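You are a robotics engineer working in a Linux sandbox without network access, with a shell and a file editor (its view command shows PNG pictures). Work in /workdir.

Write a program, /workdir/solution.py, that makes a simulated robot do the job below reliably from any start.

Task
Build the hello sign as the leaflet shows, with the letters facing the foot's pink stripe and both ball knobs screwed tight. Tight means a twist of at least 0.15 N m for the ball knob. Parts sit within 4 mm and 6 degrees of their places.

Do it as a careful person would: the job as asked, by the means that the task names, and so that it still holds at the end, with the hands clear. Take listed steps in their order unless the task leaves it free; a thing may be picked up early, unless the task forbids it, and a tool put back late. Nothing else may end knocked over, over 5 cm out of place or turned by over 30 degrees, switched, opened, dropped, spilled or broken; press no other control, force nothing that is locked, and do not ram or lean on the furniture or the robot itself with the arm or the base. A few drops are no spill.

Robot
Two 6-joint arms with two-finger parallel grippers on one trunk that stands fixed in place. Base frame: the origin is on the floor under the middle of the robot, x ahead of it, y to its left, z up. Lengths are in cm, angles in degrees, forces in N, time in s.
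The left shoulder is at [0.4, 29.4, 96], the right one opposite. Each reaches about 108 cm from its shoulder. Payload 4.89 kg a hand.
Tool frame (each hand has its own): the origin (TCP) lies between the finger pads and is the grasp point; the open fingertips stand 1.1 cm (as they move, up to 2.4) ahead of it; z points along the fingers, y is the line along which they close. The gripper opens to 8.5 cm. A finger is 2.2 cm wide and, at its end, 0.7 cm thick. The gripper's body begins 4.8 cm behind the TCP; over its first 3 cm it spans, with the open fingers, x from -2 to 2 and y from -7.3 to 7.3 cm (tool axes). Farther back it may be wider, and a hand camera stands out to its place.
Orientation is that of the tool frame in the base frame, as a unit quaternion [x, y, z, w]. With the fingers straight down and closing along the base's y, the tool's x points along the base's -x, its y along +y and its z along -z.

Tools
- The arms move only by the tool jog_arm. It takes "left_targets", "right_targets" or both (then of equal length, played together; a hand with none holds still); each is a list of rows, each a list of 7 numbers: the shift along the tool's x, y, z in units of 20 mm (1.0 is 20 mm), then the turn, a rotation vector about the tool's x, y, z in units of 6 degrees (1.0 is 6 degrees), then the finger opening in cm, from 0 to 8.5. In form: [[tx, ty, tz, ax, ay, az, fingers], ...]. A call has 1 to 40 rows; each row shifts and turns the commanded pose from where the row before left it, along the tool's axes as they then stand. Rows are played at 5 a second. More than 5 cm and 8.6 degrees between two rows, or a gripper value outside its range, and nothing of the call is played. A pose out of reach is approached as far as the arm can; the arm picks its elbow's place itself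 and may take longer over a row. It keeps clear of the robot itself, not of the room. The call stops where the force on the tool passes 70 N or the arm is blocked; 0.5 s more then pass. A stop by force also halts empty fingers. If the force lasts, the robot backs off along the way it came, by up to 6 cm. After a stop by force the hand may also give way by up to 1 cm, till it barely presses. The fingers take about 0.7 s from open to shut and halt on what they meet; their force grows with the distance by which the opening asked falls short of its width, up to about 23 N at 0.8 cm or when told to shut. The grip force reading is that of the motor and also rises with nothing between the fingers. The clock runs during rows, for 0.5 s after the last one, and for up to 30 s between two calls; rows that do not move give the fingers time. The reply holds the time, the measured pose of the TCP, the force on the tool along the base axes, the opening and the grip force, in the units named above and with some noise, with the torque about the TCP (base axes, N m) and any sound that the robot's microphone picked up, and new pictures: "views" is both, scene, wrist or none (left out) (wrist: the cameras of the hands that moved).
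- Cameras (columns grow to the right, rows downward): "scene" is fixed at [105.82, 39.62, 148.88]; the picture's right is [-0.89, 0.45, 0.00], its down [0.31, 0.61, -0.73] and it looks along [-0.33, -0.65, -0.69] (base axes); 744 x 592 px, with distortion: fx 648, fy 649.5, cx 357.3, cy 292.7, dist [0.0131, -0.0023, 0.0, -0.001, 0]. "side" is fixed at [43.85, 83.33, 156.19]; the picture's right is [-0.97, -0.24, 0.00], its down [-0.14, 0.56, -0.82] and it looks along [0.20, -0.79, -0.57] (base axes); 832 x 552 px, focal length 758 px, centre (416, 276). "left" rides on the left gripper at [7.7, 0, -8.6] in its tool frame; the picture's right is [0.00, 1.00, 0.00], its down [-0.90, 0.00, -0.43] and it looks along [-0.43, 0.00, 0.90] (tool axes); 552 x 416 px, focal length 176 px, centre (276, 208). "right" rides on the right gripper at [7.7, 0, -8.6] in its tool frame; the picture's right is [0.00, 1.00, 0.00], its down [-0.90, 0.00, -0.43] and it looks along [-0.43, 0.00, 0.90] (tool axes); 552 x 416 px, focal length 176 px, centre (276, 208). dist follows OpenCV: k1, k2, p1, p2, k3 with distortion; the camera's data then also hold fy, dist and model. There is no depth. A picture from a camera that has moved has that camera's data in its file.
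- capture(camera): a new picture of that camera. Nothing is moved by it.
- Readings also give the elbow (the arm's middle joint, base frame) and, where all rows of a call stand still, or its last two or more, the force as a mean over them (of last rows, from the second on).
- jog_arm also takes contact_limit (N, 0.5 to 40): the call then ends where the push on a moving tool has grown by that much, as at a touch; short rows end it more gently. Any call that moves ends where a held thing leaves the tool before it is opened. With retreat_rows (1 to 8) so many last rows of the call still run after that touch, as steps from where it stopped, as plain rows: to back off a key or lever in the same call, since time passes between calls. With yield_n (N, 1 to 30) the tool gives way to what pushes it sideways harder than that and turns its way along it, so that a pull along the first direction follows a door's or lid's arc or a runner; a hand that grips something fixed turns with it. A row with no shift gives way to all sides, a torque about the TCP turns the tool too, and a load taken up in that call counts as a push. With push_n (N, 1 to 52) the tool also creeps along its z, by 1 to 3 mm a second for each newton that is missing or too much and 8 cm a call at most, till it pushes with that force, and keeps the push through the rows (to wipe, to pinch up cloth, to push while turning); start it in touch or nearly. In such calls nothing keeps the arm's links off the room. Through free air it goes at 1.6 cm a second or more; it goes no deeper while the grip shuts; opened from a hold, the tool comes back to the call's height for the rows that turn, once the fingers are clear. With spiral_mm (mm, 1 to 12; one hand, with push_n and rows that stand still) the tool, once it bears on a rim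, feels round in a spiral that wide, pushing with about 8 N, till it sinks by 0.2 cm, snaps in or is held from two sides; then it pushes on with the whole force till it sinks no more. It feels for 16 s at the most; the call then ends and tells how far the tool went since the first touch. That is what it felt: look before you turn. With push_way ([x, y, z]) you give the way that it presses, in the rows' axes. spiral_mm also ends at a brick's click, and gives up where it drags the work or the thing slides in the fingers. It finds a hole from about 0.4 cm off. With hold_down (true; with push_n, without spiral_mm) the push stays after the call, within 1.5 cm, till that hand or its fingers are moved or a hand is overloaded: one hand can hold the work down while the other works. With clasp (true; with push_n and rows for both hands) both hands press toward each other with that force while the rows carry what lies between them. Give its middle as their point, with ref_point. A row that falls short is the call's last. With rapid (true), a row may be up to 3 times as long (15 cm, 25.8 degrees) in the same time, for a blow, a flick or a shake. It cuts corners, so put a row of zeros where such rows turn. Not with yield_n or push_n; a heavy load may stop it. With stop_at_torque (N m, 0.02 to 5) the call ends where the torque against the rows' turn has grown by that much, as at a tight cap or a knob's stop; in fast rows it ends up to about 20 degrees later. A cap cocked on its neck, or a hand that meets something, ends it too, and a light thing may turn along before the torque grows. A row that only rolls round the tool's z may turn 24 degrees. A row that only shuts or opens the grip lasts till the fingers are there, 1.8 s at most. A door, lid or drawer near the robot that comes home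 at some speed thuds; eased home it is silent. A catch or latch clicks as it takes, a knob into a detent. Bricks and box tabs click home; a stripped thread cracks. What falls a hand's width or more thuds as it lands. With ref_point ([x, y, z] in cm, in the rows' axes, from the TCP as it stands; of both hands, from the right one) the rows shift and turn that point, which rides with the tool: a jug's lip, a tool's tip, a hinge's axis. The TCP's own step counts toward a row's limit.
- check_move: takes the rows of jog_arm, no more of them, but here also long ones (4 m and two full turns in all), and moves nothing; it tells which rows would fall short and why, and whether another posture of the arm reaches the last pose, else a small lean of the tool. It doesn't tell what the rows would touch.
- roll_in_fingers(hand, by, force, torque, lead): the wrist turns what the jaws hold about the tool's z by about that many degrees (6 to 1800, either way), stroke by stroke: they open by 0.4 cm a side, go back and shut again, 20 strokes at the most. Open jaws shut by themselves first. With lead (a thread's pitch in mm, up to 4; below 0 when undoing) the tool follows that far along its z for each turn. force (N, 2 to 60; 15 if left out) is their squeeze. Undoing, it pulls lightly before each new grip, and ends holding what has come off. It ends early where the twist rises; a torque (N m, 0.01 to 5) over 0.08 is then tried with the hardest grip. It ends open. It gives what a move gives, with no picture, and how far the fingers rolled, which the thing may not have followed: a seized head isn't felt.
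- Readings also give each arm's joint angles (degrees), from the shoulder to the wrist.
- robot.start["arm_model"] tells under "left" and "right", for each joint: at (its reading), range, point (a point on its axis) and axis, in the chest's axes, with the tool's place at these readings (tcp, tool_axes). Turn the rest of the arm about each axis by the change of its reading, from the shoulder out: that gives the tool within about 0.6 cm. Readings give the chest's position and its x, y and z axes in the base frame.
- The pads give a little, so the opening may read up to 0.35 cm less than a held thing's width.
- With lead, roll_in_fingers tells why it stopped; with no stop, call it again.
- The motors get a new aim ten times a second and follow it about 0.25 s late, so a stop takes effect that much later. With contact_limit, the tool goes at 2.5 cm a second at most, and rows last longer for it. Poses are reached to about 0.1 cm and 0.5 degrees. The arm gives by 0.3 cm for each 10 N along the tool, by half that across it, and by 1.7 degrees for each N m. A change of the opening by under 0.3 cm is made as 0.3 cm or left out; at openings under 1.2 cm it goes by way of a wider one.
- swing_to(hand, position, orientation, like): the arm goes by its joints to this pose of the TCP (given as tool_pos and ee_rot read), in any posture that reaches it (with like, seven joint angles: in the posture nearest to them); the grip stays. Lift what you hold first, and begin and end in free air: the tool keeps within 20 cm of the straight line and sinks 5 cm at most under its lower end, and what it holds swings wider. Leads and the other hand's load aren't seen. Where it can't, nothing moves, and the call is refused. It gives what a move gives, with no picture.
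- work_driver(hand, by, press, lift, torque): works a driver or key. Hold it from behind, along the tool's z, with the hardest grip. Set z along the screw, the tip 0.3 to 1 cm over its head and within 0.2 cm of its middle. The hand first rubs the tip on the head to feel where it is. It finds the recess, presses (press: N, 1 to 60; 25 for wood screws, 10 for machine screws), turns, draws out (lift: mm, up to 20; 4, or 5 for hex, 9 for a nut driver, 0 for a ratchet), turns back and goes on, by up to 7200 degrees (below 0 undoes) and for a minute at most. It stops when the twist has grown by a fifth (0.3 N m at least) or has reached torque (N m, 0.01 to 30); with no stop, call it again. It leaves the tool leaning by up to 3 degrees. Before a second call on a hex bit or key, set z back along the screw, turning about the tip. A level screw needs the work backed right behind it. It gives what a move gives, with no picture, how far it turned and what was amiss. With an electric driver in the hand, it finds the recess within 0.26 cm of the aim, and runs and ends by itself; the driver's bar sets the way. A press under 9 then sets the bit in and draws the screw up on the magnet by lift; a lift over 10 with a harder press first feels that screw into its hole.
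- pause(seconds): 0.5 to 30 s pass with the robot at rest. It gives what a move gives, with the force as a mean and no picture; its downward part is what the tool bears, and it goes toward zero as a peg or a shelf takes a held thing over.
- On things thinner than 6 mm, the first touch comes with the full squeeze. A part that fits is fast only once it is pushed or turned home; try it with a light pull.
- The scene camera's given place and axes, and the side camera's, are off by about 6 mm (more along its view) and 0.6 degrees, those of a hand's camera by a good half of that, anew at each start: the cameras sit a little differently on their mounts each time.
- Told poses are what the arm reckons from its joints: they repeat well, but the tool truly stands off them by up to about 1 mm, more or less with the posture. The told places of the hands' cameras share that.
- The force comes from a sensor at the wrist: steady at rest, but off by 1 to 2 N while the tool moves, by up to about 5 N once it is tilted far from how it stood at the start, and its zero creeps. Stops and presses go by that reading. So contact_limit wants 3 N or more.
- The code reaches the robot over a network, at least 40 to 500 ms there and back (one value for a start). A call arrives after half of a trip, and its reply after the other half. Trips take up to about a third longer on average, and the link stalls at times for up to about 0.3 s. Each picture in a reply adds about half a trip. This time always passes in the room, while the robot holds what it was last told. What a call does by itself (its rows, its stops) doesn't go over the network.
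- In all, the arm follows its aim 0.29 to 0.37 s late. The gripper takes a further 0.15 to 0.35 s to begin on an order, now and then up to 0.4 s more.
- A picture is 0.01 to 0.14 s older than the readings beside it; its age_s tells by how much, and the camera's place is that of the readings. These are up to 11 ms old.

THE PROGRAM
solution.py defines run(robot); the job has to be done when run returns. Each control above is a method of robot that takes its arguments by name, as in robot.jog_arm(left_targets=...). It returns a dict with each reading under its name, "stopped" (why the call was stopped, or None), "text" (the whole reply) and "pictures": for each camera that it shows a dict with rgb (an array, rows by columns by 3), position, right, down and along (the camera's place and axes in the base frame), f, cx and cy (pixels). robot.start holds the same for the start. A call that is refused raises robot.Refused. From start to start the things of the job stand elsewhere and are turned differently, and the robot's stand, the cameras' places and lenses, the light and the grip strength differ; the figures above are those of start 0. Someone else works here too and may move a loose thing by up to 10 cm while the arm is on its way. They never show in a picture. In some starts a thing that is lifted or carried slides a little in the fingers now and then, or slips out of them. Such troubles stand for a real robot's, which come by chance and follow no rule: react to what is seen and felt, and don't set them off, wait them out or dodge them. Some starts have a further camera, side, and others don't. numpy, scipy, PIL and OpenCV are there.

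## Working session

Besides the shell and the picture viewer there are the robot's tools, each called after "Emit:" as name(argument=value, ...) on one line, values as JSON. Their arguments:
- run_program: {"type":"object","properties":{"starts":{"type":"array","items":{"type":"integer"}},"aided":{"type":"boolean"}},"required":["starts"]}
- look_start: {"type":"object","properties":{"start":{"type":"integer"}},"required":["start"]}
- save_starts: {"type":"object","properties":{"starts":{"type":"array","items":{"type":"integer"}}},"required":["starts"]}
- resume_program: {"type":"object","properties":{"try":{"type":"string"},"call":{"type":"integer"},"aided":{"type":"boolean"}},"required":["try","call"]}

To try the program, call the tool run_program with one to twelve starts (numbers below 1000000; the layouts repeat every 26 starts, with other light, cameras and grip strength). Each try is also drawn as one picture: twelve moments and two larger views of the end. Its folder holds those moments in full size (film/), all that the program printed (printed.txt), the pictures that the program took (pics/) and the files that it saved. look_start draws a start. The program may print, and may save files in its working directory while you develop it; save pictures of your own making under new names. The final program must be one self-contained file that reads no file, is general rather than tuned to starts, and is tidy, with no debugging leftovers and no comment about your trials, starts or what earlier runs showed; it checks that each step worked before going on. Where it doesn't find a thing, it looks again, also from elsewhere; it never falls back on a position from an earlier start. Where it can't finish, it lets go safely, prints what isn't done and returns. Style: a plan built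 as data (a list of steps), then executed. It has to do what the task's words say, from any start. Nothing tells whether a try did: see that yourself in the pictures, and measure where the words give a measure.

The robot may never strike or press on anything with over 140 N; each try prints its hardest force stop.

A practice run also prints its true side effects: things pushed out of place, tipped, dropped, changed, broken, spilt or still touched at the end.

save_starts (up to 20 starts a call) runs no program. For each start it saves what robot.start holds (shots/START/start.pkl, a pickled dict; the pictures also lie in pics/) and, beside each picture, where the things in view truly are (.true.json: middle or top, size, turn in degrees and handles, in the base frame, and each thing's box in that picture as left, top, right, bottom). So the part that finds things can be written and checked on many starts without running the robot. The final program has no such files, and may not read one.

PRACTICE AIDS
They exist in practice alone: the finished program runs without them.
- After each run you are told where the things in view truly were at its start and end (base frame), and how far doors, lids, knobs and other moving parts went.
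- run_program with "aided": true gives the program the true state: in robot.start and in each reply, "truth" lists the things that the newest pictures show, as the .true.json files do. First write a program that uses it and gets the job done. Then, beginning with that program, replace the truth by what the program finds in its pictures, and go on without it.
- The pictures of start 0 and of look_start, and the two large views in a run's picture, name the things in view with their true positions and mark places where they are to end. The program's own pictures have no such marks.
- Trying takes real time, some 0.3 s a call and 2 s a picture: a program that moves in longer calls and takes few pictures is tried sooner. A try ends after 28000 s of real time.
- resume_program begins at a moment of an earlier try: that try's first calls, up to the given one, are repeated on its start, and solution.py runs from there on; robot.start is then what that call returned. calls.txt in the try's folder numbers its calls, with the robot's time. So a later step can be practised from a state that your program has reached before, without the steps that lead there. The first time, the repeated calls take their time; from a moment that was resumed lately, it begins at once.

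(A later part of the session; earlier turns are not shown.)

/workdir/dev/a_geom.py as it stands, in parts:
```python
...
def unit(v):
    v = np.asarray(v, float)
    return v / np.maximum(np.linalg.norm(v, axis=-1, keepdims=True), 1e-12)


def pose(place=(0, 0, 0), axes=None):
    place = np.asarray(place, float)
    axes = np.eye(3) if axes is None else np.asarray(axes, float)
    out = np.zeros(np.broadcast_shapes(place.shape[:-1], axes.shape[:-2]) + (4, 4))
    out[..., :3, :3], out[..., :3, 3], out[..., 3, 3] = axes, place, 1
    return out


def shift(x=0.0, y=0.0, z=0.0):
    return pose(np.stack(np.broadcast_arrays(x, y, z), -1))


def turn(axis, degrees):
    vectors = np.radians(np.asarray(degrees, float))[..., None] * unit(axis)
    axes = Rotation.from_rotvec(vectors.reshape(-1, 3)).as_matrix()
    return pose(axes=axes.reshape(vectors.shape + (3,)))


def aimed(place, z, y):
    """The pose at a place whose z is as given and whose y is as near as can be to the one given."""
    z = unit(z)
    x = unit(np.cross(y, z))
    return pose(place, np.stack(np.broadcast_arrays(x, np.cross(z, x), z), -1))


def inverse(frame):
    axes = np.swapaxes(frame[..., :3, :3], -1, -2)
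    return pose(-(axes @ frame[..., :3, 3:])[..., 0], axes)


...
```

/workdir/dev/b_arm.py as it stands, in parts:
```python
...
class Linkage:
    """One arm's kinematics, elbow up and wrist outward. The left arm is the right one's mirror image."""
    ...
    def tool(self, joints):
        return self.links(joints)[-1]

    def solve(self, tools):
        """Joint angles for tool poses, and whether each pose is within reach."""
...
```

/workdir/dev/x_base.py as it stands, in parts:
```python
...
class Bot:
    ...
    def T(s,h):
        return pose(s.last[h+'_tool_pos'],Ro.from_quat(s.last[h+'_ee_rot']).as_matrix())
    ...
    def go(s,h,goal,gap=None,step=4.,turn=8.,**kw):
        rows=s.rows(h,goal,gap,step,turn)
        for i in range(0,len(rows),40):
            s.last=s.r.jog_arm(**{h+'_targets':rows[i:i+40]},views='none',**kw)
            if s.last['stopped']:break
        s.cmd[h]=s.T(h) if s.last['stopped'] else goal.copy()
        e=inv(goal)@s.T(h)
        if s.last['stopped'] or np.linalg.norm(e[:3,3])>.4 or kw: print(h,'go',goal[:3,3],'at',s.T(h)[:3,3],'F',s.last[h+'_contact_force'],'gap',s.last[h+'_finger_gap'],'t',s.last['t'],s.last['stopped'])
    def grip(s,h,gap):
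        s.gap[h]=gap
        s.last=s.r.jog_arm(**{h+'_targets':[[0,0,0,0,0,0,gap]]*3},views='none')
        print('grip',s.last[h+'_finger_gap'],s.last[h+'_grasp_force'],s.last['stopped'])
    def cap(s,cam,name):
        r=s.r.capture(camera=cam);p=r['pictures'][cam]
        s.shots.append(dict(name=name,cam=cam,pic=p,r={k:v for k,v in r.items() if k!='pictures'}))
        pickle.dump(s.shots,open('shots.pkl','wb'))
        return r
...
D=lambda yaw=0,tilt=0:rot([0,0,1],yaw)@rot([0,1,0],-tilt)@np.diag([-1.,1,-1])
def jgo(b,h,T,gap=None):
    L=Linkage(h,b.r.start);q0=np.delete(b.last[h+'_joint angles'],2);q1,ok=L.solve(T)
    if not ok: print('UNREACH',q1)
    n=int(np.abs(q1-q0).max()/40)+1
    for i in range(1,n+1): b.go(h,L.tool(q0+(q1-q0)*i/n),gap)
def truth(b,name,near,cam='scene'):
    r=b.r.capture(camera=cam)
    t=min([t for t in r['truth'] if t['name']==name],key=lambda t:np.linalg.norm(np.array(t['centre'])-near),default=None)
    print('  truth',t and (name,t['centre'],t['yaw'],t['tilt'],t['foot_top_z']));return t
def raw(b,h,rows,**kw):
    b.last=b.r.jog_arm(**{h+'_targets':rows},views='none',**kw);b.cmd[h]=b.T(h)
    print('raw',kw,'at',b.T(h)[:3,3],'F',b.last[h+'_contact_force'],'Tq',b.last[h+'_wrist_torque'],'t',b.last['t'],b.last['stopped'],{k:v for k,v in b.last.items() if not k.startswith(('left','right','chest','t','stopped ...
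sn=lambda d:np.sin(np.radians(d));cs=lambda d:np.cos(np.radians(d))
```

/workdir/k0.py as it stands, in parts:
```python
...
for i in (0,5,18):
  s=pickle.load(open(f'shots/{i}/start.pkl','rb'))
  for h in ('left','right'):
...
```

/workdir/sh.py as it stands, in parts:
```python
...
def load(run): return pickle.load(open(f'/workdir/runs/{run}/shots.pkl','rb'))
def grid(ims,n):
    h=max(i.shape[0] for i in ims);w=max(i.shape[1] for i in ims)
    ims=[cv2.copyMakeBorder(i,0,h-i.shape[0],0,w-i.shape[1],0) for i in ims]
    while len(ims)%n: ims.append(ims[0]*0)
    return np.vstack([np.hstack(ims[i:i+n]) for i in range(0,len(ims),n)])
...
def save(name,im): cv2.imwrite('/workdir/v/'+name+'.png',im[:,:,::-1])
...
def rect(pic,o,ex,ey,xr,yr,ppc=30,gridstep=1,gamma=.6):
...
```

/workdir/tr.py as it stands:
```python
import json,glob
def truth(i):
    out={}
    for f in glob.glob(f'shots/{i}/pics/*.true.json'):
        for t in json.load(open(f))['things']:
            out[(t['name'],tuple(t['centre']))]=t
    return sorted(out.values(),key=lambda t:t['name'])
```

View /workdir/v/a.png

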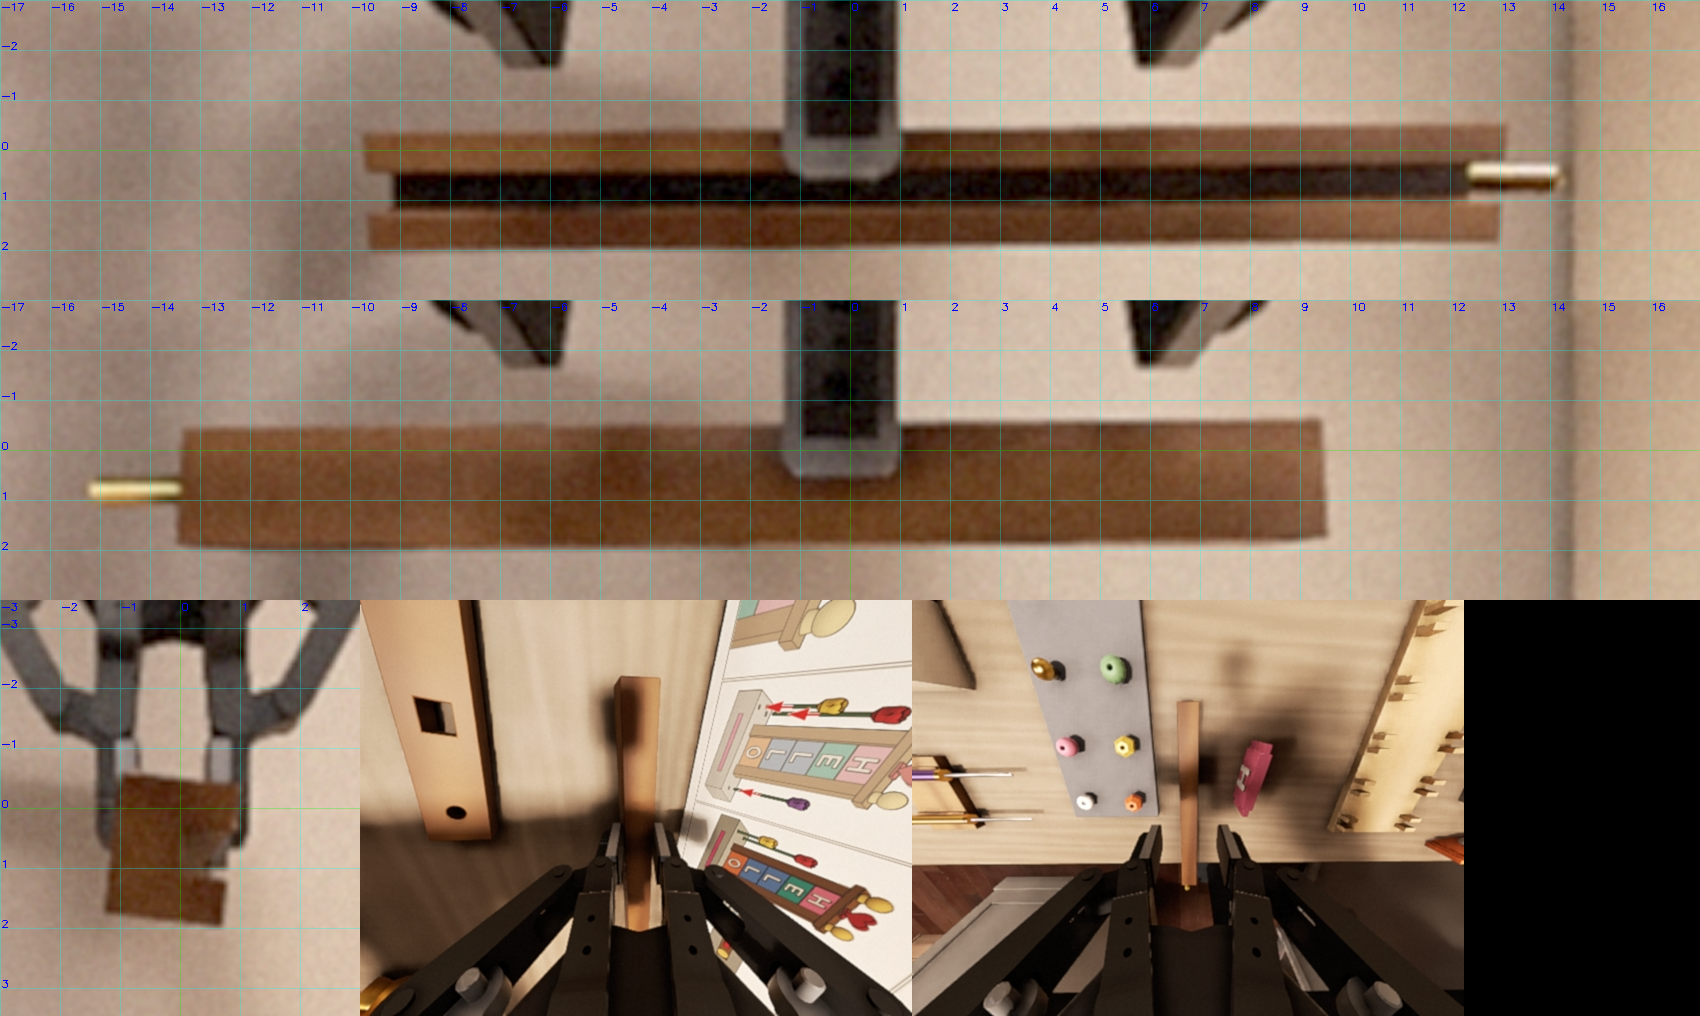

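```bash
cd /workdir && tail -2 runs/006_start0/calls.txt; cat > dev/x4.py <<'E'
def run(robot):
    b=Bot(robot);h='right';b.gap[h]=4
    post=aimed([81.25,19.1,75.2],[-1,0,0],[0,0,1])
    g=aimed([0,0,13],[0,-cs(45),-sn(45)],[1,0,0])@shift(z=-2.3+.15)
    G=post@g
    jgo(b,h,shift(z=8)@G@shift(z=-3));b.go(h,G@shift(z=-3));b.go(h,G,step=2,contact_limit=8);b.grip(h,0)
    b.go(h,shift(z=15)@G);truth(b,'grooved post',G[:3,3],h)
    foot=pose([81,-16.6,78])@turn(Z,12)
    seat=foot@shift(4,0,0)@turn(Z,180)
    jgo(b,h,pose([65,-5,108],G[:3,:3]))
    jgo(b,h,shift(z=10)@seat@g)
    b.go(h,shift(z=1)@seat@g);b.cap(h,'above');b.cap('scene','above_s');truth(b,'grooved post',seat[:3,3])
    b.go(h,shift(z=-1)@seat@g,step=.2,contact_limit=4);b.cap(h,'touch');truth(b,'grooved post',seat[:3,3])
    way=list(map(float,b.T(h)[:3,:3].T@[0,0,-1]))
    raw(b,h,[[0,0,0,0,0,0,0]]*5,push_n=12,spiral_mm=4,push_way=way);print(b.last['text'][:600])
    truth(b,'grooved post',seat[:3,3]);truth(b,'sign foot',seat[:3,3]);b.cap(h,'in')
    b.grip(h,4);truth(b,'grooved post',seat[:3,3])
    b.grip(h,0);T=b.T(h);b.go(h,shift(z=2)@T,step=.3,contact_limit=20);truth(b,'grooved post',seat[:3,3]);truth(b,'sign foot',seat[:3,3])
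    b.go(h,shift(z=-.5)@T,step=.3,contact_limit=10);b.grip(h,4);b.go(h,T@shift(z=-6));truth(b,'grooved post',seat[:3,3])
E
cat dev/a_geom.py dev/b_arm.py dev/x_base.py dev/x4.py > solution.py
```

```text
37 63.6 s capture
38 63.9 s capture
```

Emit:
resume_program(try="006_start0", call=50, aided=true)

```text
refused: call: 1 to 38 in that try
```

Emit:
resume_program(try="006_start0", call=36, aided=true)

```text
start 0: the program ran to its end; ended at 121 s after 32 calls; force stops 0; side effects: none; picture: runs/007_start0/film.png
truly, at the start (base frame, cm): sign foot middle [81.0, -16.6, 76.0], turned 12.0 degrees; grooved post middle [94.7, -9.1, 75.2], turned 179.0 degrees; grooved post middle [95.5, -41.9, 75.2], turned 0.0 degrees; letter tile middle [64.5, -18.0, 75.9], turned 99.0 degrees; letter tile middle [67.3, -27.7, 75.9], turned 105.0 degrees; letter tile middle [91.1, -3.5, 75.9], turned 89.0 degrees; letter tile middle [80.2, -28.1, 75.9], turned -84.0 degrees; letter tile middle [74.1, 12.6, 75.9], turned 170.0 degrees; top rail middle [86.7, -31.2, 74.6], turned 79.0 degrees; heart topper middle [68.5, -52.1, 78.3], turned -82.0 degrees; wooden tulip middle [67.9, -46.5, 82.3], turned -82.0 degrees; wooden tulip middle [66.3, -35.6, 79.8], turned -82.0 degrees; wooden tulip middle [67.0, -41.1, 81.1], turned -82.0 degrees; ball knob middle [78.0, -48.2, 75.3], turned 141.0 degrees; ball knob middle [76.3, -39.8, 75.3], turned -51.0 degrees; tile holder middle [77.5, -4.0, 75.1], turned -90.0 degrees
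truly, at the end (base frame, cm): sign foot middle [81.0, -16.6, 76.0], turned 12.0 degrees; grooved post middle [94.7, -9.1, 75.2], turned 179.0 degrees; grooved post middle [84.9, -15.8, 87.0], turned -168.0 degrees; letter tile middle [64.5, -18.0, 75.9], turned 99.0 degrees; letter tile middle [67.3, -27.7, 75.9], turned 105.0 degrees; letter tile middle [91.1, -3.5, 75.9], turned 89.0 degrees; letter tile middle [80.2, -28.1, 75.9], turned -84.0 degrees; letter tile middle [74.1, 12.6, 75.9], turned 170.0 degrees; top rail middle [86.7, -31.2, 74.6], turned 79.0 degrees; heart topper middle [68.5, -52.1, 78.3], turned -82.0 degrees; wooden tulip middle [67.9, -46.5, 82.3], turned -82.0 degrees; wooden tulip middle [66.3, -35.6, 79.8], turned -82.0 degrees; wooden tulip middle [67.0, -41.1, 81.1], turned -82.0 degrees; ball knob middle [78.0, -48.2, 75.3], turned 141.0 degrees; ball knob middle [76.3, -39.8, 75.3], turned -51.0 degrees; tile holder middle [77.5, -4.0, 75.1], turned -90.0 degrees
right go [66.73 19.1  76.72] at [66.7  19.09 76.63] F [-0.1, 0.5, 1.5] gap 4.01 t 69.4 None
grip 2.01 22.7 None
  truth ('grooved post', [68.9, 19.1, 90.3], -90.0, 90, [89.0, 91.5])
  truth ('grooved post', [94.7, -9.1, 75.2], 179.0, 90, [74.0, 76.4])
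right go [ 85.23 -17.26  91.52] at [ 85.27 -17.22  91.53] F [-0.8, 1.0, -0.5] gap 2.01 t 86.2 None
  truth ('grooved post', [85.0, -15.8, 89.1], -168.0, 0, [76.7, 101.4])
raw {'push_n': 12, 'spiral_mm': 4, 'push_way': [0.7077965071040088, 0.002398340564360224, 0.7064123105480977]} at [ 84.93 -16.76  89.39] F [-0.2, -6.8, 8.9] Tq [-0.04, 0.02, 0.13] t 105.4 None {}
t: 105.4
left_tool_pos: [35.05, 50.01, 107.98]
left_ee_rot: [0.0, 1.0, -0.002, -0.001]
left_contact_force: [0.3, 0.5, -0.1]
left_mean force: [0.41, 0.54, -0.03]
left_wrist_torque: [-0.08, 0.05, -0.02]
left_finger_gap: 8.53
left_grasp_force: 0.1
left_joint angles: [-41.9, -31.3, 0.0, 121.5, 89.9, 89.9, -41.9]
left_elbow: [-9.99, 26.7, 132.31]
right_tool_pos: [84.93, -16.76, 89.39]
right_ee_rot: [0.713, -0.587, -0.293, -0.247]
right_contact_force: [-0.2, -6.8, 8.9]
right_mean force: [-1.01, 0.98, 6.3]
right_wrist_torque: [-0.04, 0.02, 0.13]
right_finger_gap: 2.01
right_grasp_force: 22.6
right_jo
  truth ('grooved post', [84.7, -15.4, 87.1], -168.0, 2, [74.7, 99.5])
  truth ('sign foot', [81.0, -16.6, 76.1], 12.0, 1, [74.0, 78.2])
grip 4.05 0.0 None
  truth ('grooved post', [84.9, -15.9, 87.0], -168.0, 0, [74.6, 99.3])
grip 2.01 23.5 None
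right go [ 85.   -16.85  91.34] at [ 84.92 -16.46  90.89] F [-0.8, 0.9, -1.5] gap 2.01 t 113.5 None
  truth ('grooved post', [84.8, -15.5, 88.5], -169.0, 2, [76.1, 100.9])
  truth ('sign foot', [81.0, -16.6, 76.0], 12.0, 0, [74.0, 78.0])
right go [ 85.   -16.85  88.84] at [ 84.97 -16.49  89.62] F [-1.1, -1.1, -7.0] gap 2.01 t 116.1 stopped in row 7 (right hand): the force on the tool changed by as much as was asked; the commanded pose now lies on the row's line, as far along as the tool got
grip 4.01 0.1 None
  truth ('grooved post', [84.9, -15.8, 87.0], -168.0, 0, [74.6, 99.3])
```

```bash
cd /workdir
tail -1 runs/007_start0/calls.txt; cat > dev/x5.py <<'E'
def run(robot):
    b=Bot(robot);h='right';b.gap[h]=4
    b.go(h,shift(-3,-6,12)@b.T(h))
    n=np.array([cs(-51),sn(-51),0]);c=np.array([76.08,-39.53,75.33])
    K=aimed(c,-n*sn(75)+Z*cs(75),np.cross(Z,n))
    G=aimed(c,n*sn(37)-Z*cs(37),np.cross(Z,n))@shift(z=-2.3+.55)
    print(Linkage(h,robot.start).solve(G))
    g=inverse(K)@G
    jgo(b,h,pose([72,-35,104],D(0)))
    jgo(b,h,shift(z=20)@G,4.2);b.go(h,G@shift(z=-4));b.cap(h,'pre');b.go(h,G,step=2,contact_limit=8);b.grip(h,0)
    b.go(h,shift(z=20)@G);b.cap(h,'held');truth(b,'ball knob',G[:3,3],h)
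    for yaw in range(0,360,30):
        P=pose([80,-40,75.9])@turn(Z,yaw);q,ok=Linkage(h,robot.start).solve(P@g)
        if ok and (P@g)[0,2]>.5: print(yaw,q);best=P
    P=best
    jgo(b,h,shift(z=20)@P@g);b.go(h,shift(z=1)@P@g);b.go(h,shift(z=-.5)@P@g,step=.1,contact_limit=3);truth(b,'ball knob',P[:3,3],h)
    b.grip(h,4.2);b.go(h,b.T(h)@shift(z=-6));t=truth(b,'ball knob',P[:3,3],h);b.cap(h,'stood')
    c=np.array(t['centre'])+[0,0,.3]
    G=pose(c,D(0))@shift(z=-2.3+.9)
    b.go(h,shift(z=8)@G);b.go(h,G);b.grip(h,0);b.go(h,shift(z=28)@G);b.cap(h,'held2')
    S=pose([85.25,-15.72,99.3+1.9],D(0))@shift(z=-2.3+.9)
    b.go(h,shift(z=2)@S);b.cap(h,'above');truth(b,'ball knob',S[:3,3],h)
    b.go(h,shift(z=-1.5)@S,step=.1,contact_limit=4);truth(b,'ball knob',S[:3,3],h)
    for i in range(4):
        b.last=robot.roll_in_fingers(hand=h,by=720,force=20,torque=.2,lead=1)
        print({k:v for k,v in b.last.items() if not k.startswith(('left','chest','pictures','text','truth'))});print(b.last['text'][-400:])
        truth(b,'ball knob',S[:3,3],h);truth(b,'sign foot',S[:3,3]);b.cap(h,'roll%d'%i)
E
cat dev/a_geom.py dev/b_arm.py dev/x_base.py dev/x5.py > solution.py
```

```text
68 120.3 s capture
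```

Emit:
resume_program(try="007_start0", call=67, aided=true)

```text
start 0: the program ran to its end; ended at 181 s after 49 calls; force stops 0; side effects: sg heart on the floor; picture: runs/008_start0/film.png
truly, at the start (base frame, cm): sign foot middle [81.0, -16.6, 76.0], turned 12.0 degrees; grooved post middle [94.7, -9.1, 75.2], turned 179.0 degrees; grooved post middle [95.5, -41.9, 75.2], turned 0.0 degrees; letter tile middle [64.5, -18.0, 75.9], turned 99.0 degrees; letter tile middle [67.3, -27.7, 75.9], turned 105.0 degrees; letter tile middle [91.1, -3.5, 75.9], turned 89.0 degrees; letter tile middle [80.2, -28.1, 75.9], turned -84.0 degrees; letter tile middle [74.1, 12.6, 75.9], turned 170.0 degrees; top rail middle [86.7, -31.2, 74.6], turned 79.0 degrees; heart topper middle [68.5, -52.1, 78.3], turned -82.0 degrees; wooden tulip middle [67.9, -46.5, 82.3], turned -82.0 degrees; wooden tulip middle [66.3, -35.6, 79.8], turned -82.0 degrees; wooden tulip middle [67.0, -41.1, 81.1], turned -82.0 degrees; ball knob middle [78.0, -48.2, 75.3], turned 141.0 degrees; ball knob middle [76.3, -39.8, 75.3], turned -51.0 degrees; tile holder middle [77.5, -4.0, 75.1], turned -90.0 degrees
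truly, at the end (base frame, cm): sign foot middle [81.0, -16.6, 76.0], turned 12.0 degrees; grooved post middle [94.7, -9.1, 75.2], turned 179.0 degrees; grooved post middle [92.5, -28.3, 77.0], turned -65.0 degrees; letter tile middle [64.5, -18.0, 75.9], turned 99.0 degrees; letter tile middle [67.3, -27.7, 75.9], turned 105.0 degrees; letter tile middle [91.1, -3.5, 75.9], turned 89.0 degrees; letter tile middle [80.2, -28.1, 75.9], turned -84.0 degrees; letter tile middle [74.1, 12.6, 75.9], turned 170.0 degrees; top rail middle [86.4, -31.6, 74.6], turned 77.0 degrees; heart topper middle [-40.6, -61.8, 0.7], turned 109.0 degrees; wooden tulip middle [66.2, -46.3, 82.3], turned -90.0 degrees; wooden tulip middle [64.1, -35.8, 79.8], turned -67.0 degrees; wooden tulip middle [65.0, -41.1, 81.1], turned -87.0 degrees; ball knob middle [75.7, -49.8, 75.3], turned -151.0 degrees; ball knob middle [79.8, -39.9, 75.6], turned -149.0 degrees; tile holder middle [77.5, -4.0, 75.1], turned -90.0 degrees
ht_finger_gap: 0.0
right_grasp_force: 16.7
right_joint angles: [9.1, 52.1, 0.0, 33.1, 84.9, 90.1, 9.1]
right_elbow: [38.99, -36.01, 122.09]
chest position: [-0.0, 0.03, 95.99]
chest axes: [[1.0, 0.0, 0.0], [0.0, 1.0, 0.0], [0.0, 0.0, 1.0]]
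stops so far: 3
fingers rolled: 0.0
strokes: 0
stopped: the jaws are shut, and hold nothing
  truth ('ball knob', [79.8, -39.9, 75.6], -149.0, 0, [74.0, 77.2])
  truth ('sign foot', [81.0, -16.6, 76.0], 12.0, 0, [74.0, 78.0])
{'stopped': 'the jaws are shut, and hold nothing', 't': 177.1, 'right_tool_pos': [85.31, -15.71, 101.15], 'right_ee_rot': [0.0, 1.0, -0.001, -0.003], 'right_contact_force': [0.5, -0.2, 0.7], 'right_mean force': [0.37, -0.06, 0.61], 'right_wrist_torque': [0.04, 0.06, 0.0], 'right_finger_gap': 0.0, 'right_grasp_force': 16.5, 'right_joint angles': [9.1, 52.1, 0.0, 33.1, 84.9, 90.1, 9.1], 'right_elbow': [38.99, -36.01, 122.09], 'stops so far': 3, 'fingers rolled': 0.0, 'strokes': 0}
 force: [0.37, -0.06, 0.61]
right_wrist_torque: [0.04, 0.06, 0.0]
right_finger_gap: 0.0
right_grasp_force: 16.5
right_joint angles: [9.1, 52.1, 0.0, 33.1, 84.9, 90.1, 9.1]
right_elbow: [38.99, -36.01, 122.09]
chest position: [-0.0, 0.03, 95.99]
chest axes: [[1.0, 0.0, 0.0], [0.0, 1.0, 0.0], [0.0, 0.0, 1.0]]
stops so far: 3
fingers rolled: 0.0
strokes: 0
stopped: the jaws are shut, and hold nothing
  truth ('ball knob', [79.8, -39.9, 75.6], -149.0, 0, [74.0, 77.2])
  truth ('sign foot', [81.0, -16.6, 76.0], 12.0, 0, [74.0, 78.0])
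{'stopped': 'the jaws are shut, and hold nothing', 't': 180.2, 'right_tool_pos': [85.31, -15.71, 101.15], 'right_ee_rot': [0.0, 1.0, -0.001, -0.003], 'right_contact_force': [0.4, 0.0, 0.7], 'right_mean force': [0.39, 0.0, 0.59], 'right_wrist_torque': [0.0, 0.06, 0.0], 'right_finger_gap': 0.0, 'right_grasp_force': 16.7, 'right_joint angles': [9.1, 52.1, 0.0, 33.1, 84.9, 90.1, 9.1], 'right_elbow': [38.99, -36.01, 122.09], 'stops so far': 3, 'fingers rolled': 0.0, 'strokes': 0}
ean force: [0.39, 0.0, 0.59]
right_wrist_torque: [0.0, 0.06, 0.0]
right_finger_gap: 0.0
right_grasp_force: 16.7
right_joint angles: [9.1, 52.1, 0.0, 33.1, 84.9, 90.1, 9.1]
right_elbow: [38.99, -36.01, 122.09]
chest position: [-0.0, 0.03, 95.99]
chest axes: [[1.0, 0.0, 0.0], [0.0, 1.0, 0.0], [0.0, 0.0, 1.0]]
stops so far: 3
fingers rolled: 0.0
strokes: 0
stopped: the jaws are shut, and hold nothing
  truth ('ball knob', [79.8, -39.9, 75.6], -149.0, 0, [74.0, 77.2])
  truth ('sign foot', [81.0, -16.6, 76.0], 12.0, 0, [74.0, 78.0])
```

```bash
cd /workdir; grep -v "^right_\|^left_\|^chest\|^{" runs/008_start0/printed.txt | cut -c1-260 | head -24
```

```text
(array([  1.12,  46.56, 101.75, 173.15, 118.36,  45.75]), np.True_)
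right go [ 75.42 -38.71  76.73] at [ 75.34 -38.61  76.66] F [0.3, -0.4, 1.7] gap 4.32 t 132.4 None
grip 2.69 22.6 None
  truth ('ball knob', [78.0, -48.2, 75.3], 141.0, 75, [73.6, 77.0])
150 [  -3.3    47.9   101.83  184.65  106.06 -158.38]
180 [-11.4   46.51 106.62 190.58  83.01 170.97]
210 [-18.52  45.71 104.19 177.27  62.53 138.29]
right go [ 79.07 -40.54  78.28] at [ 78.9  -40.54  78.74] F [0.3, -3.3, 22.6] gap 2.69 t 143.9 None
right go [ 79.07 -40.54  76.78] at [ 79.04 -40.34  78.85] F [0.6, 0.8, 1.5] gap 2.69 t 145.6 stopped in row 2 (right hand): the force on the tool changed by as much as was asked; the commanded pose now lies on the row's line, as far along as the tool got
  truth ('ball knob', [79.7, -40.0, 76.8], -149.0, 3, [75.1, 78.5])
grip 4.25 0.1 None
  truth ('ball knob', [79.8, -39.9, 75.6], -149.0, 0, [74.0, 77.2])
right go [ 79.8 -39.9  85.3] at [ 76.65 -41.37  83.9 ] F [0.0, -0.3, -0.4] gap 4.25 t 151.1 stopped in row 6 (right hand): the arm was blocked (forearm on something outside); the commanded pose is now the measured one
right go [ 79.8 -39.9  77.3] at [ 76.78 -41.1   83.34] F [-0.2, 0.6, 0.3] gap 4.25 t 152.4 stopped in row 3 (right hand): the arm was blocked (forearm on something outside); the commanded pose is now the measured one
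grip 0.0 16.5 None
right go [ 79.8 -39.9 105.3] at [ 76.77 -41.02  83.68] F [0.1, 0.7, -0.1] gap 0.0 t 155.8 stopped in row 3 (right hand): the arm was blocked; the commanded pose is now the measured one
  truth ('ball knob', [79.8, -39.9, 75.6], -149.0, 0, [74.0, 77.2])
right go [ 85.25 -15.72 101.1 ] at [ 85.31 -15.71 101.15] F [0.5, 0.0, 0.7] gap 0.0 t 168.4 None
  truth ('ball knob', [79.8, -39.9, 75.6], -149.0, 0, [74.0, 77.2])
n force: [0.36, -0.07, 0.53]
stops so far: 3
fingers rolled: 0.0
strokes: 0
stopped: the jaws are shut, and hold nothing
```

View /workdir/runs/008_start0/film.png

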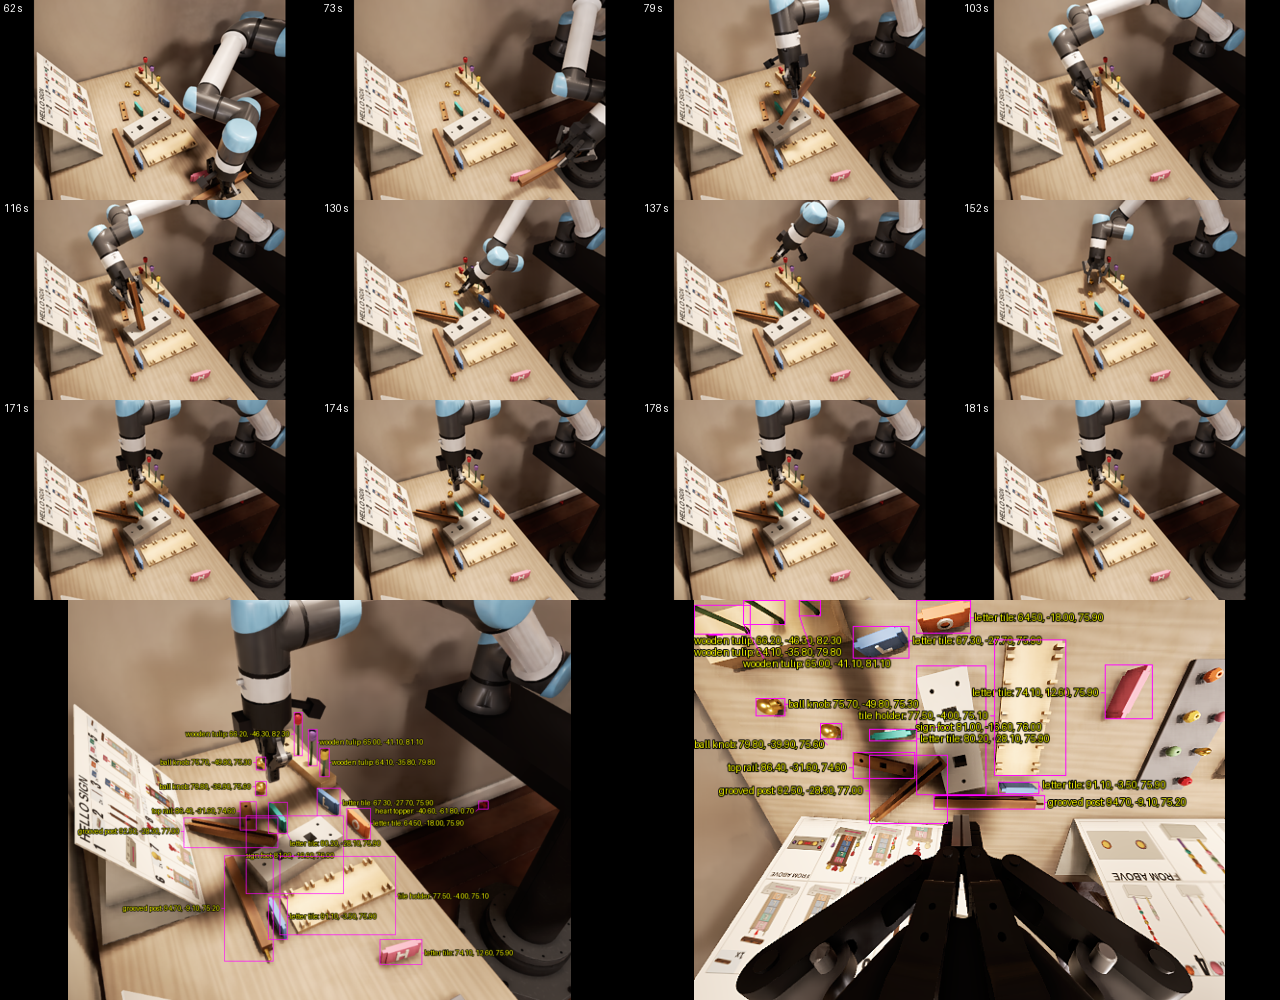

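```bash
cd /workdir; cat > t2.py <<'E'
from sh import *
np.set_printoptions(precision=2,suppress=True)
s=pickle.load(open('shots/0/start.pkl','rb'))['pictures']
def ray(p,u,v):
    d=p['along']+p['right']*(u-p['cx'])/p['f']+p['down']*(v-p['cy'])/p.get('fy',p['f']);return p['position'],d/np.linalg.norm(d)
def tri(*rs):
    A=sum(np.eye(3)-np.outer(d,d) for o,d in rs);b=sum((np.eye(3)-np.outer(d,d))@o for o,d in rs);return np.linalg.solve(A,b)
def onz(p,u,v,z=74):
    o,d=ray(p,u,v);return o+d*(z-o[2])/d[2]
print('TL',tri(ray(s['scene'],10,360),ray(s['side'],123,160)),'TR',tri(ray(s['scene'],9,154),ray(s['side'],250,73)),'BL',tri(ray(s['scene'],203,458),ray(s['side'],227,306)),'BR',onz(s['side'],325,196))
print('base',onz(s['scene'],52,510),onz(s['side'],136,287),'corner',onz(s['scene'],329,191),'edge',onz(s['scene'],660,590),onz(s['side'],390,551),'right edge',onz(s['scene'],135,244))
print('leaf2 BR',onz(s['side'],170,402),'BL?',onz(s['side'],70,551))
S=load('004_start0');D={x['name']:x['pic'] for x in S if x['cam']=='right'}
a=rect(D['a'],[0,0,74],[0,-1,0],[-1,0,0],(-45,80),(-125,-50),9,5,gamma=.9)
b=rect(D['b'],[77.5,-4,75],[1,0,0],[0,-1,0],(-13,13),(-6.5,6.5),26,gamma=.9)
S=load('005_start0');D2={x['name']:x['pic'] for x in S}
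c=rect(s['scene'],[68.5,-52.1,78.3],[np.cos(np.radians(-82)),np.sin(np.radians(-82)),0],[0,0,-1],(-21,4),(-13,5),26,gamma=.9)
save('a',np.vstack([np.pad(a,((0,0),(0,1326-a.shape[1]),(0,0))),np.hstack([np.pad(b,((0,c.shape[0]-b.shape[0]),(0,0),(0,0))),c])]))
E
python3 t2.py
```

```text
TL [117.43 -13.13 100.71] TR [113.81 -54.42 100.68] BL [102.67 -12.09  74.45] BR [ 99.69 -55.33  74.  ]
base [121.74 -13.35  74.  ] [121.85 -14.17  74.  ] corner [ 61.84 -60.82  74.  ] edge [61.47 27.78 74.  ] [61.08 28.28 74.  ] right edge [100.73 -61.35  74.  ]
leaf2 BR [100.72  11.37  74.  ] BL? [99.68 38.03 74.  ]
```

View /workdir/v/a.png

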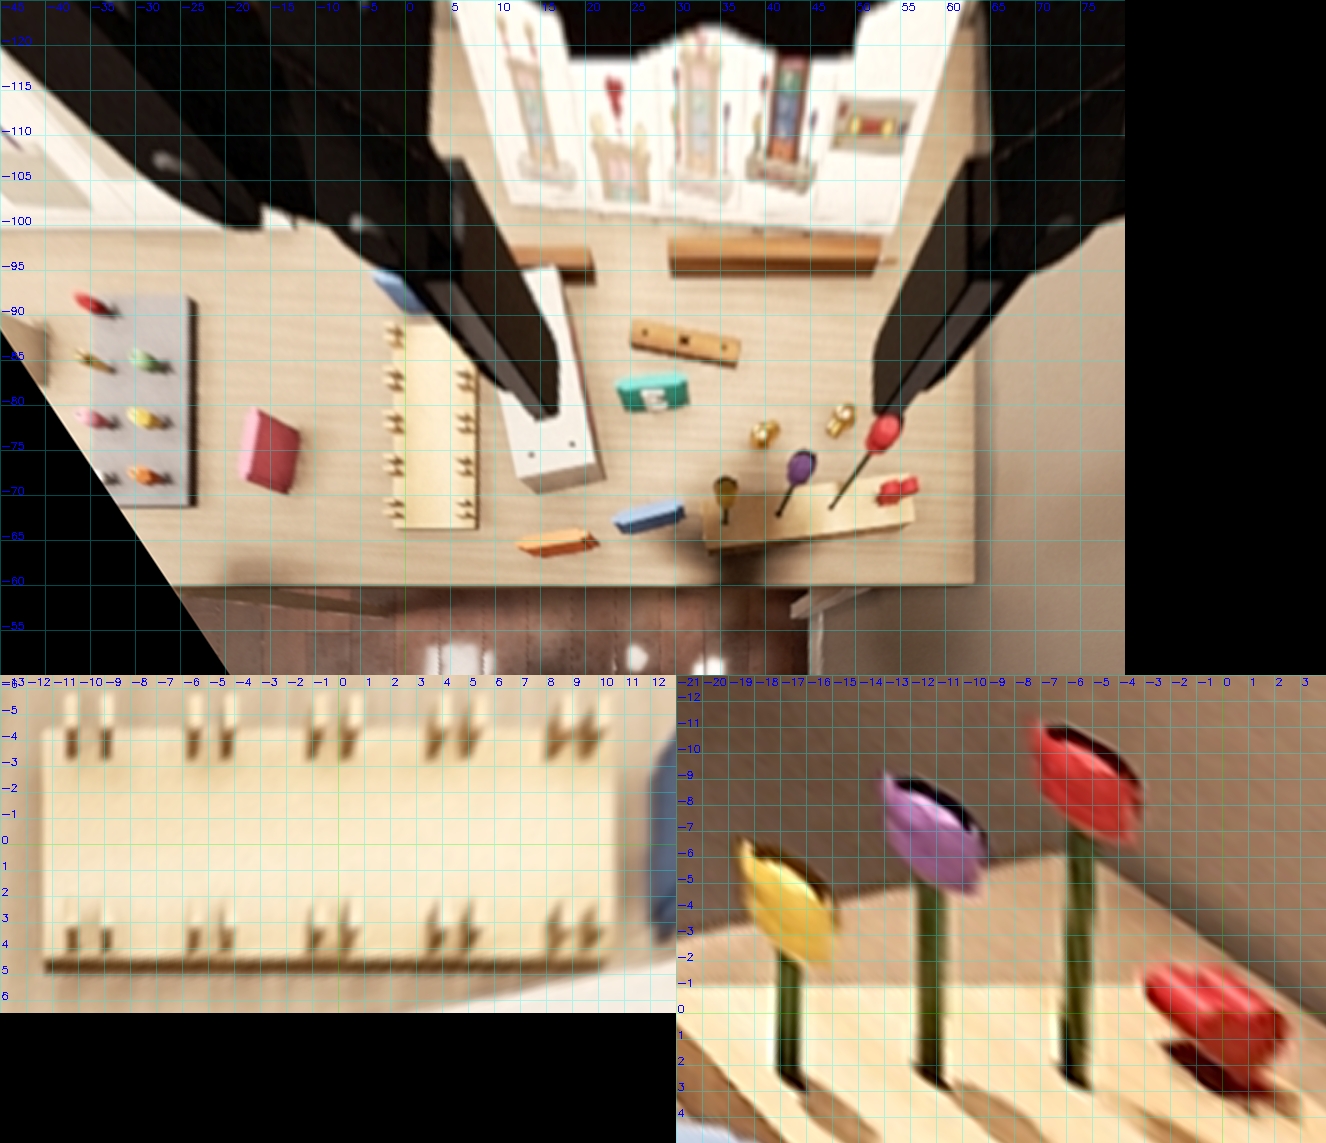

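Emit:
save_starts(starts=[26,27,34,40,52])

```text
shots/26: start.pkl, pics/000_scene.true.json, pics/000_right.true.json, pics/000_left.true.json, pics/000_side.true.json
shots/27: start.pkl, pics/000_scene.true.json, pics/000_right.true.json, pics/000_left.true.json, pics/000_side.true.json
shots/34: start.pkl, pics/000_scene.true.json, pics/000_right.true.json, pics/000_left.true.json, pics/000_side.true.json
shots/40: start.pkl, pics/000_scene.true.json, pics/000_right.true.json, pics/000_left.true.json, pics/000_side.true.json
shots/52: start.pkl, pics/000_scene.true.json, pics/000_right.true.json, pics/000_left.true.json, pics/000_side.true.json
```

```bash
cd /workdir; cat > t2.py <<'E'
from sh import *
from tr import truth
ims=[]
for i in range(26):
    s=pickle.load(open(f'shots/{i}/start.pkl','rb'))['pictures']
    h=[t for t in truth(i) if t['name']=='heart topper'][0]
    a={5:45,22:45,21:52,18:-45}.get(i,0);a=np.radians(a)
    ex=[np.sin(a),-np.cos(a),0];ey=[-np.cos(a),-np.sin(a),0]
    im=rect(s['scene'],[*h['centre'][:2],74],ex,ey,(-10,25),(-20,15),7,5,gamma=.6)
    cv2.putText(im,str(i),(200,230),0,.8,(255,255,255),2);ims.append(im)
save('a',grid(ims,7))
for i,j in ((0,26),(0,52),(1,27),(8,34),(14,40)):
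    print([t['centre'] for t in truth(i) if t['name'] in('sign foot','ball knob')],[t['centre'] for t in truth(j) if t['name'] in('sign foot','ball knob')],list(pickle.load(open(f'shots/{j}/start.pkl','rb'))['pictures']))
E
python3 t2.py
```

```text
[[78.0, -48.2, 75.3], [76.3, -39.8, 75.3], [81.0, -16.6, 76.0]] [[78.0, -48.2, 75.3], [76.3, -39.8, 75.3], [81.0, -16.6, 76.0]] ['scene', 'right', 'left', 'side']
[[78.0, -48.2, 75.3], [76.3, -39.8, 75.3], [81.0, -16.6, 76.0]] [[78.0, -48.2, 75.3], [76.3, -39.8, 75.3], [81.0, -16.6, 76.0]] ['scene', 'right', 'left', 'side']
[[68.8, -20.9, 75.3], [90.8, -36.9, 75.3], [82.0, -26.8, 76.0]] [[68.8, -20.9, 75.3], [90.8, -36.9, 75.3], [82.0, -26.8, 76.0]] ['scene', 'right', 'left', 'side']
[[67.0, -37.8, 75.3], [87.2, -39.4, 75.3], [79.6, -13.4, 76.0]] [[67.0, -37.8, 75.3], [87.2, -39.4, 75.3], [79.6, -13.5, 76.0]] ['scene', 'right', 'left', 'side']
[[86.4, -24.5, 75.3], [81.5, -42.8, 75.3], [78.4, -16.4, 76.0]] [[86.4, -24.5, 75.3], [81.5, -42.8, 75.3], [78.4, -16.4, 76.0]] ['scene', 'right', 'left', 'side']
```

View /workdir/v/a.png

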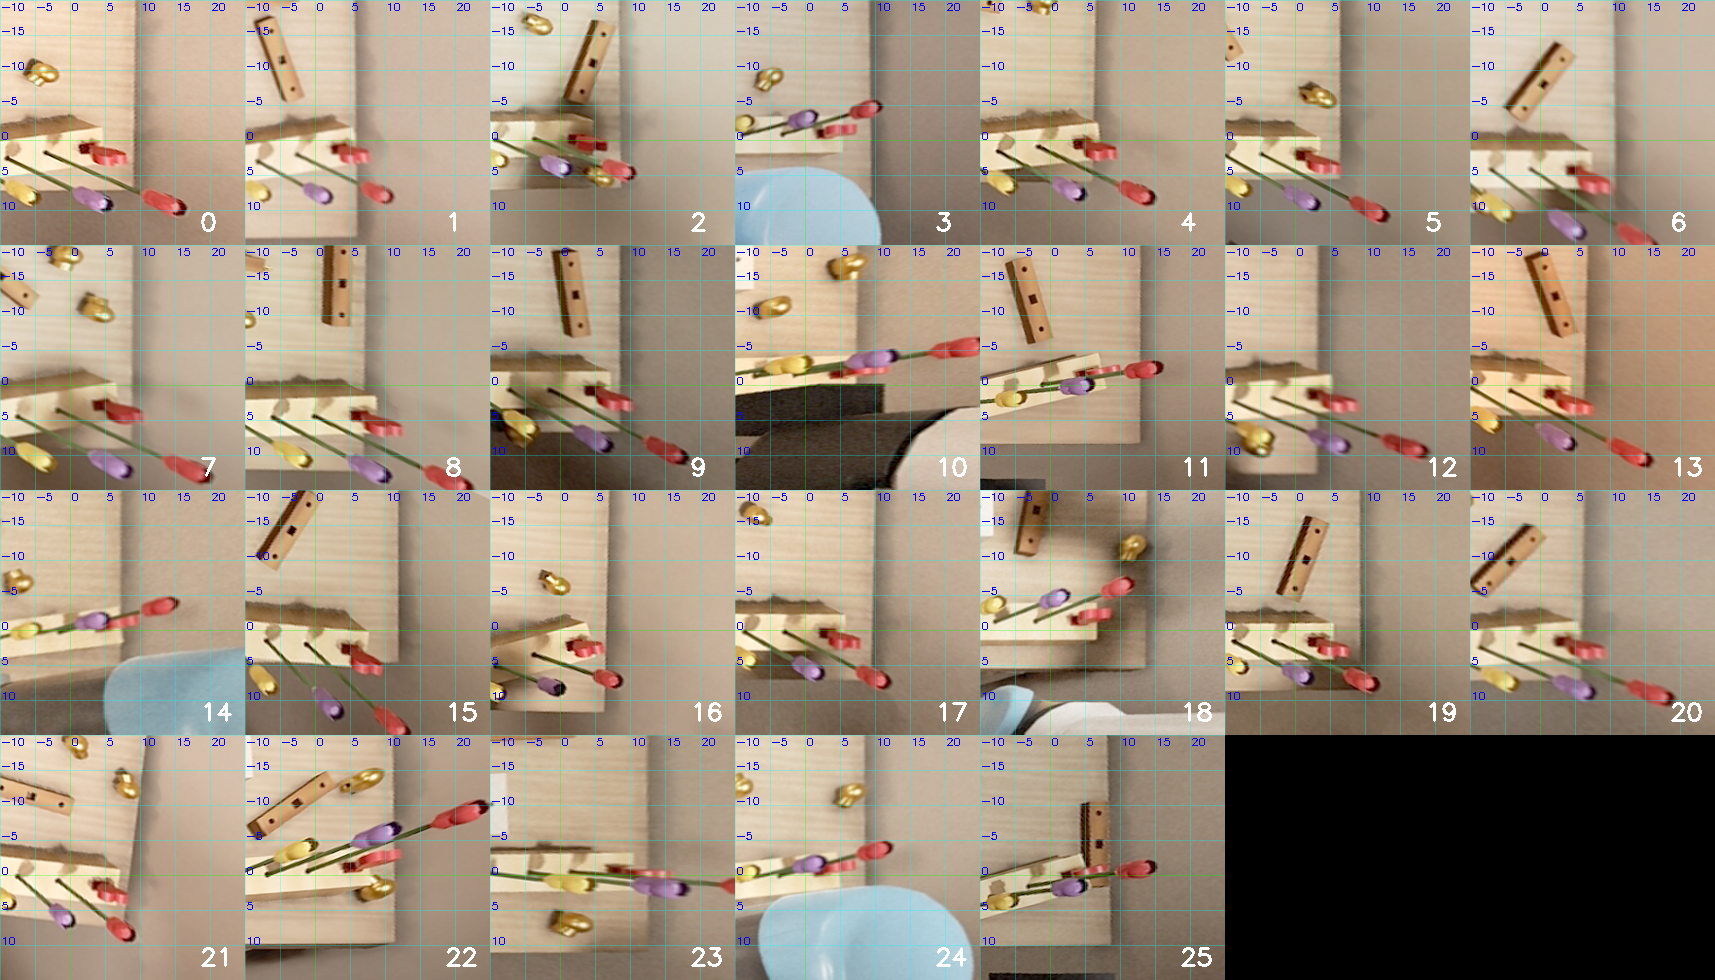

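```bash
cd /workdir
cat > dev/x6.py <<'E'
def run(robot):
    b=Bot(robot);tr=robot.start['truth']
    foot=[t for t in tr if t['name']=='sign foot'][0];posts=[t for t in tr if t['name']=='grooved post']
    c=np.array(foot['centre']);h='left' if c[1]>20 else 'right';o='left' if h=='right' else 'right'
    a=45 if c[1]>20 else -45 if c[1]<-55 else 0
    heart=np.array([t for t in tr if t['name']=='heart topper'][0]['centre'])
    room=pose([*heart[:2],74])@turn(Z,a)@shift(-7,-8)
    Lo=Linkage(o,robot.start);q=np.delete(robot.start[o+'_joint angles'],2)
    jgo(b,o,Lo.tool([q[0],-30,115,85,90,q[5]]))
    L=Linkage(h,robot.start)
    b.go(h,shift(z=106-b.T(h)[2,3])@b.T(h))
    b.cap('scene','scene')
    for i,(u,v,z,yaw,tilt) in enumerate([(12,42,30,0,0),(12,42,27,80,0),(12,42,27,-80,0),(12,26,26,0,0),(24,28,22,0,10),(24,50,20,-20,15),(8,62,24,0,0),(24,62,20,50,10),(15,42,17,0,0)]):
        T=room@pose([u,v,z],D(yaw,tilt))
        while not L.solve(T)[1]:
            d=L.base-T[:3,3];d[2]=0;T=pose(unit(d))@T
        jgo(b,h,T);b.cap(h,'v%d'%i)
    pickle.dump(robot.start,open('start.pkl','wb'))
E
cat dev/a_geom.py dev/b_arm.py dev/x_base.py dev/x6.py > solution.py
```

```text
(no output)
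```

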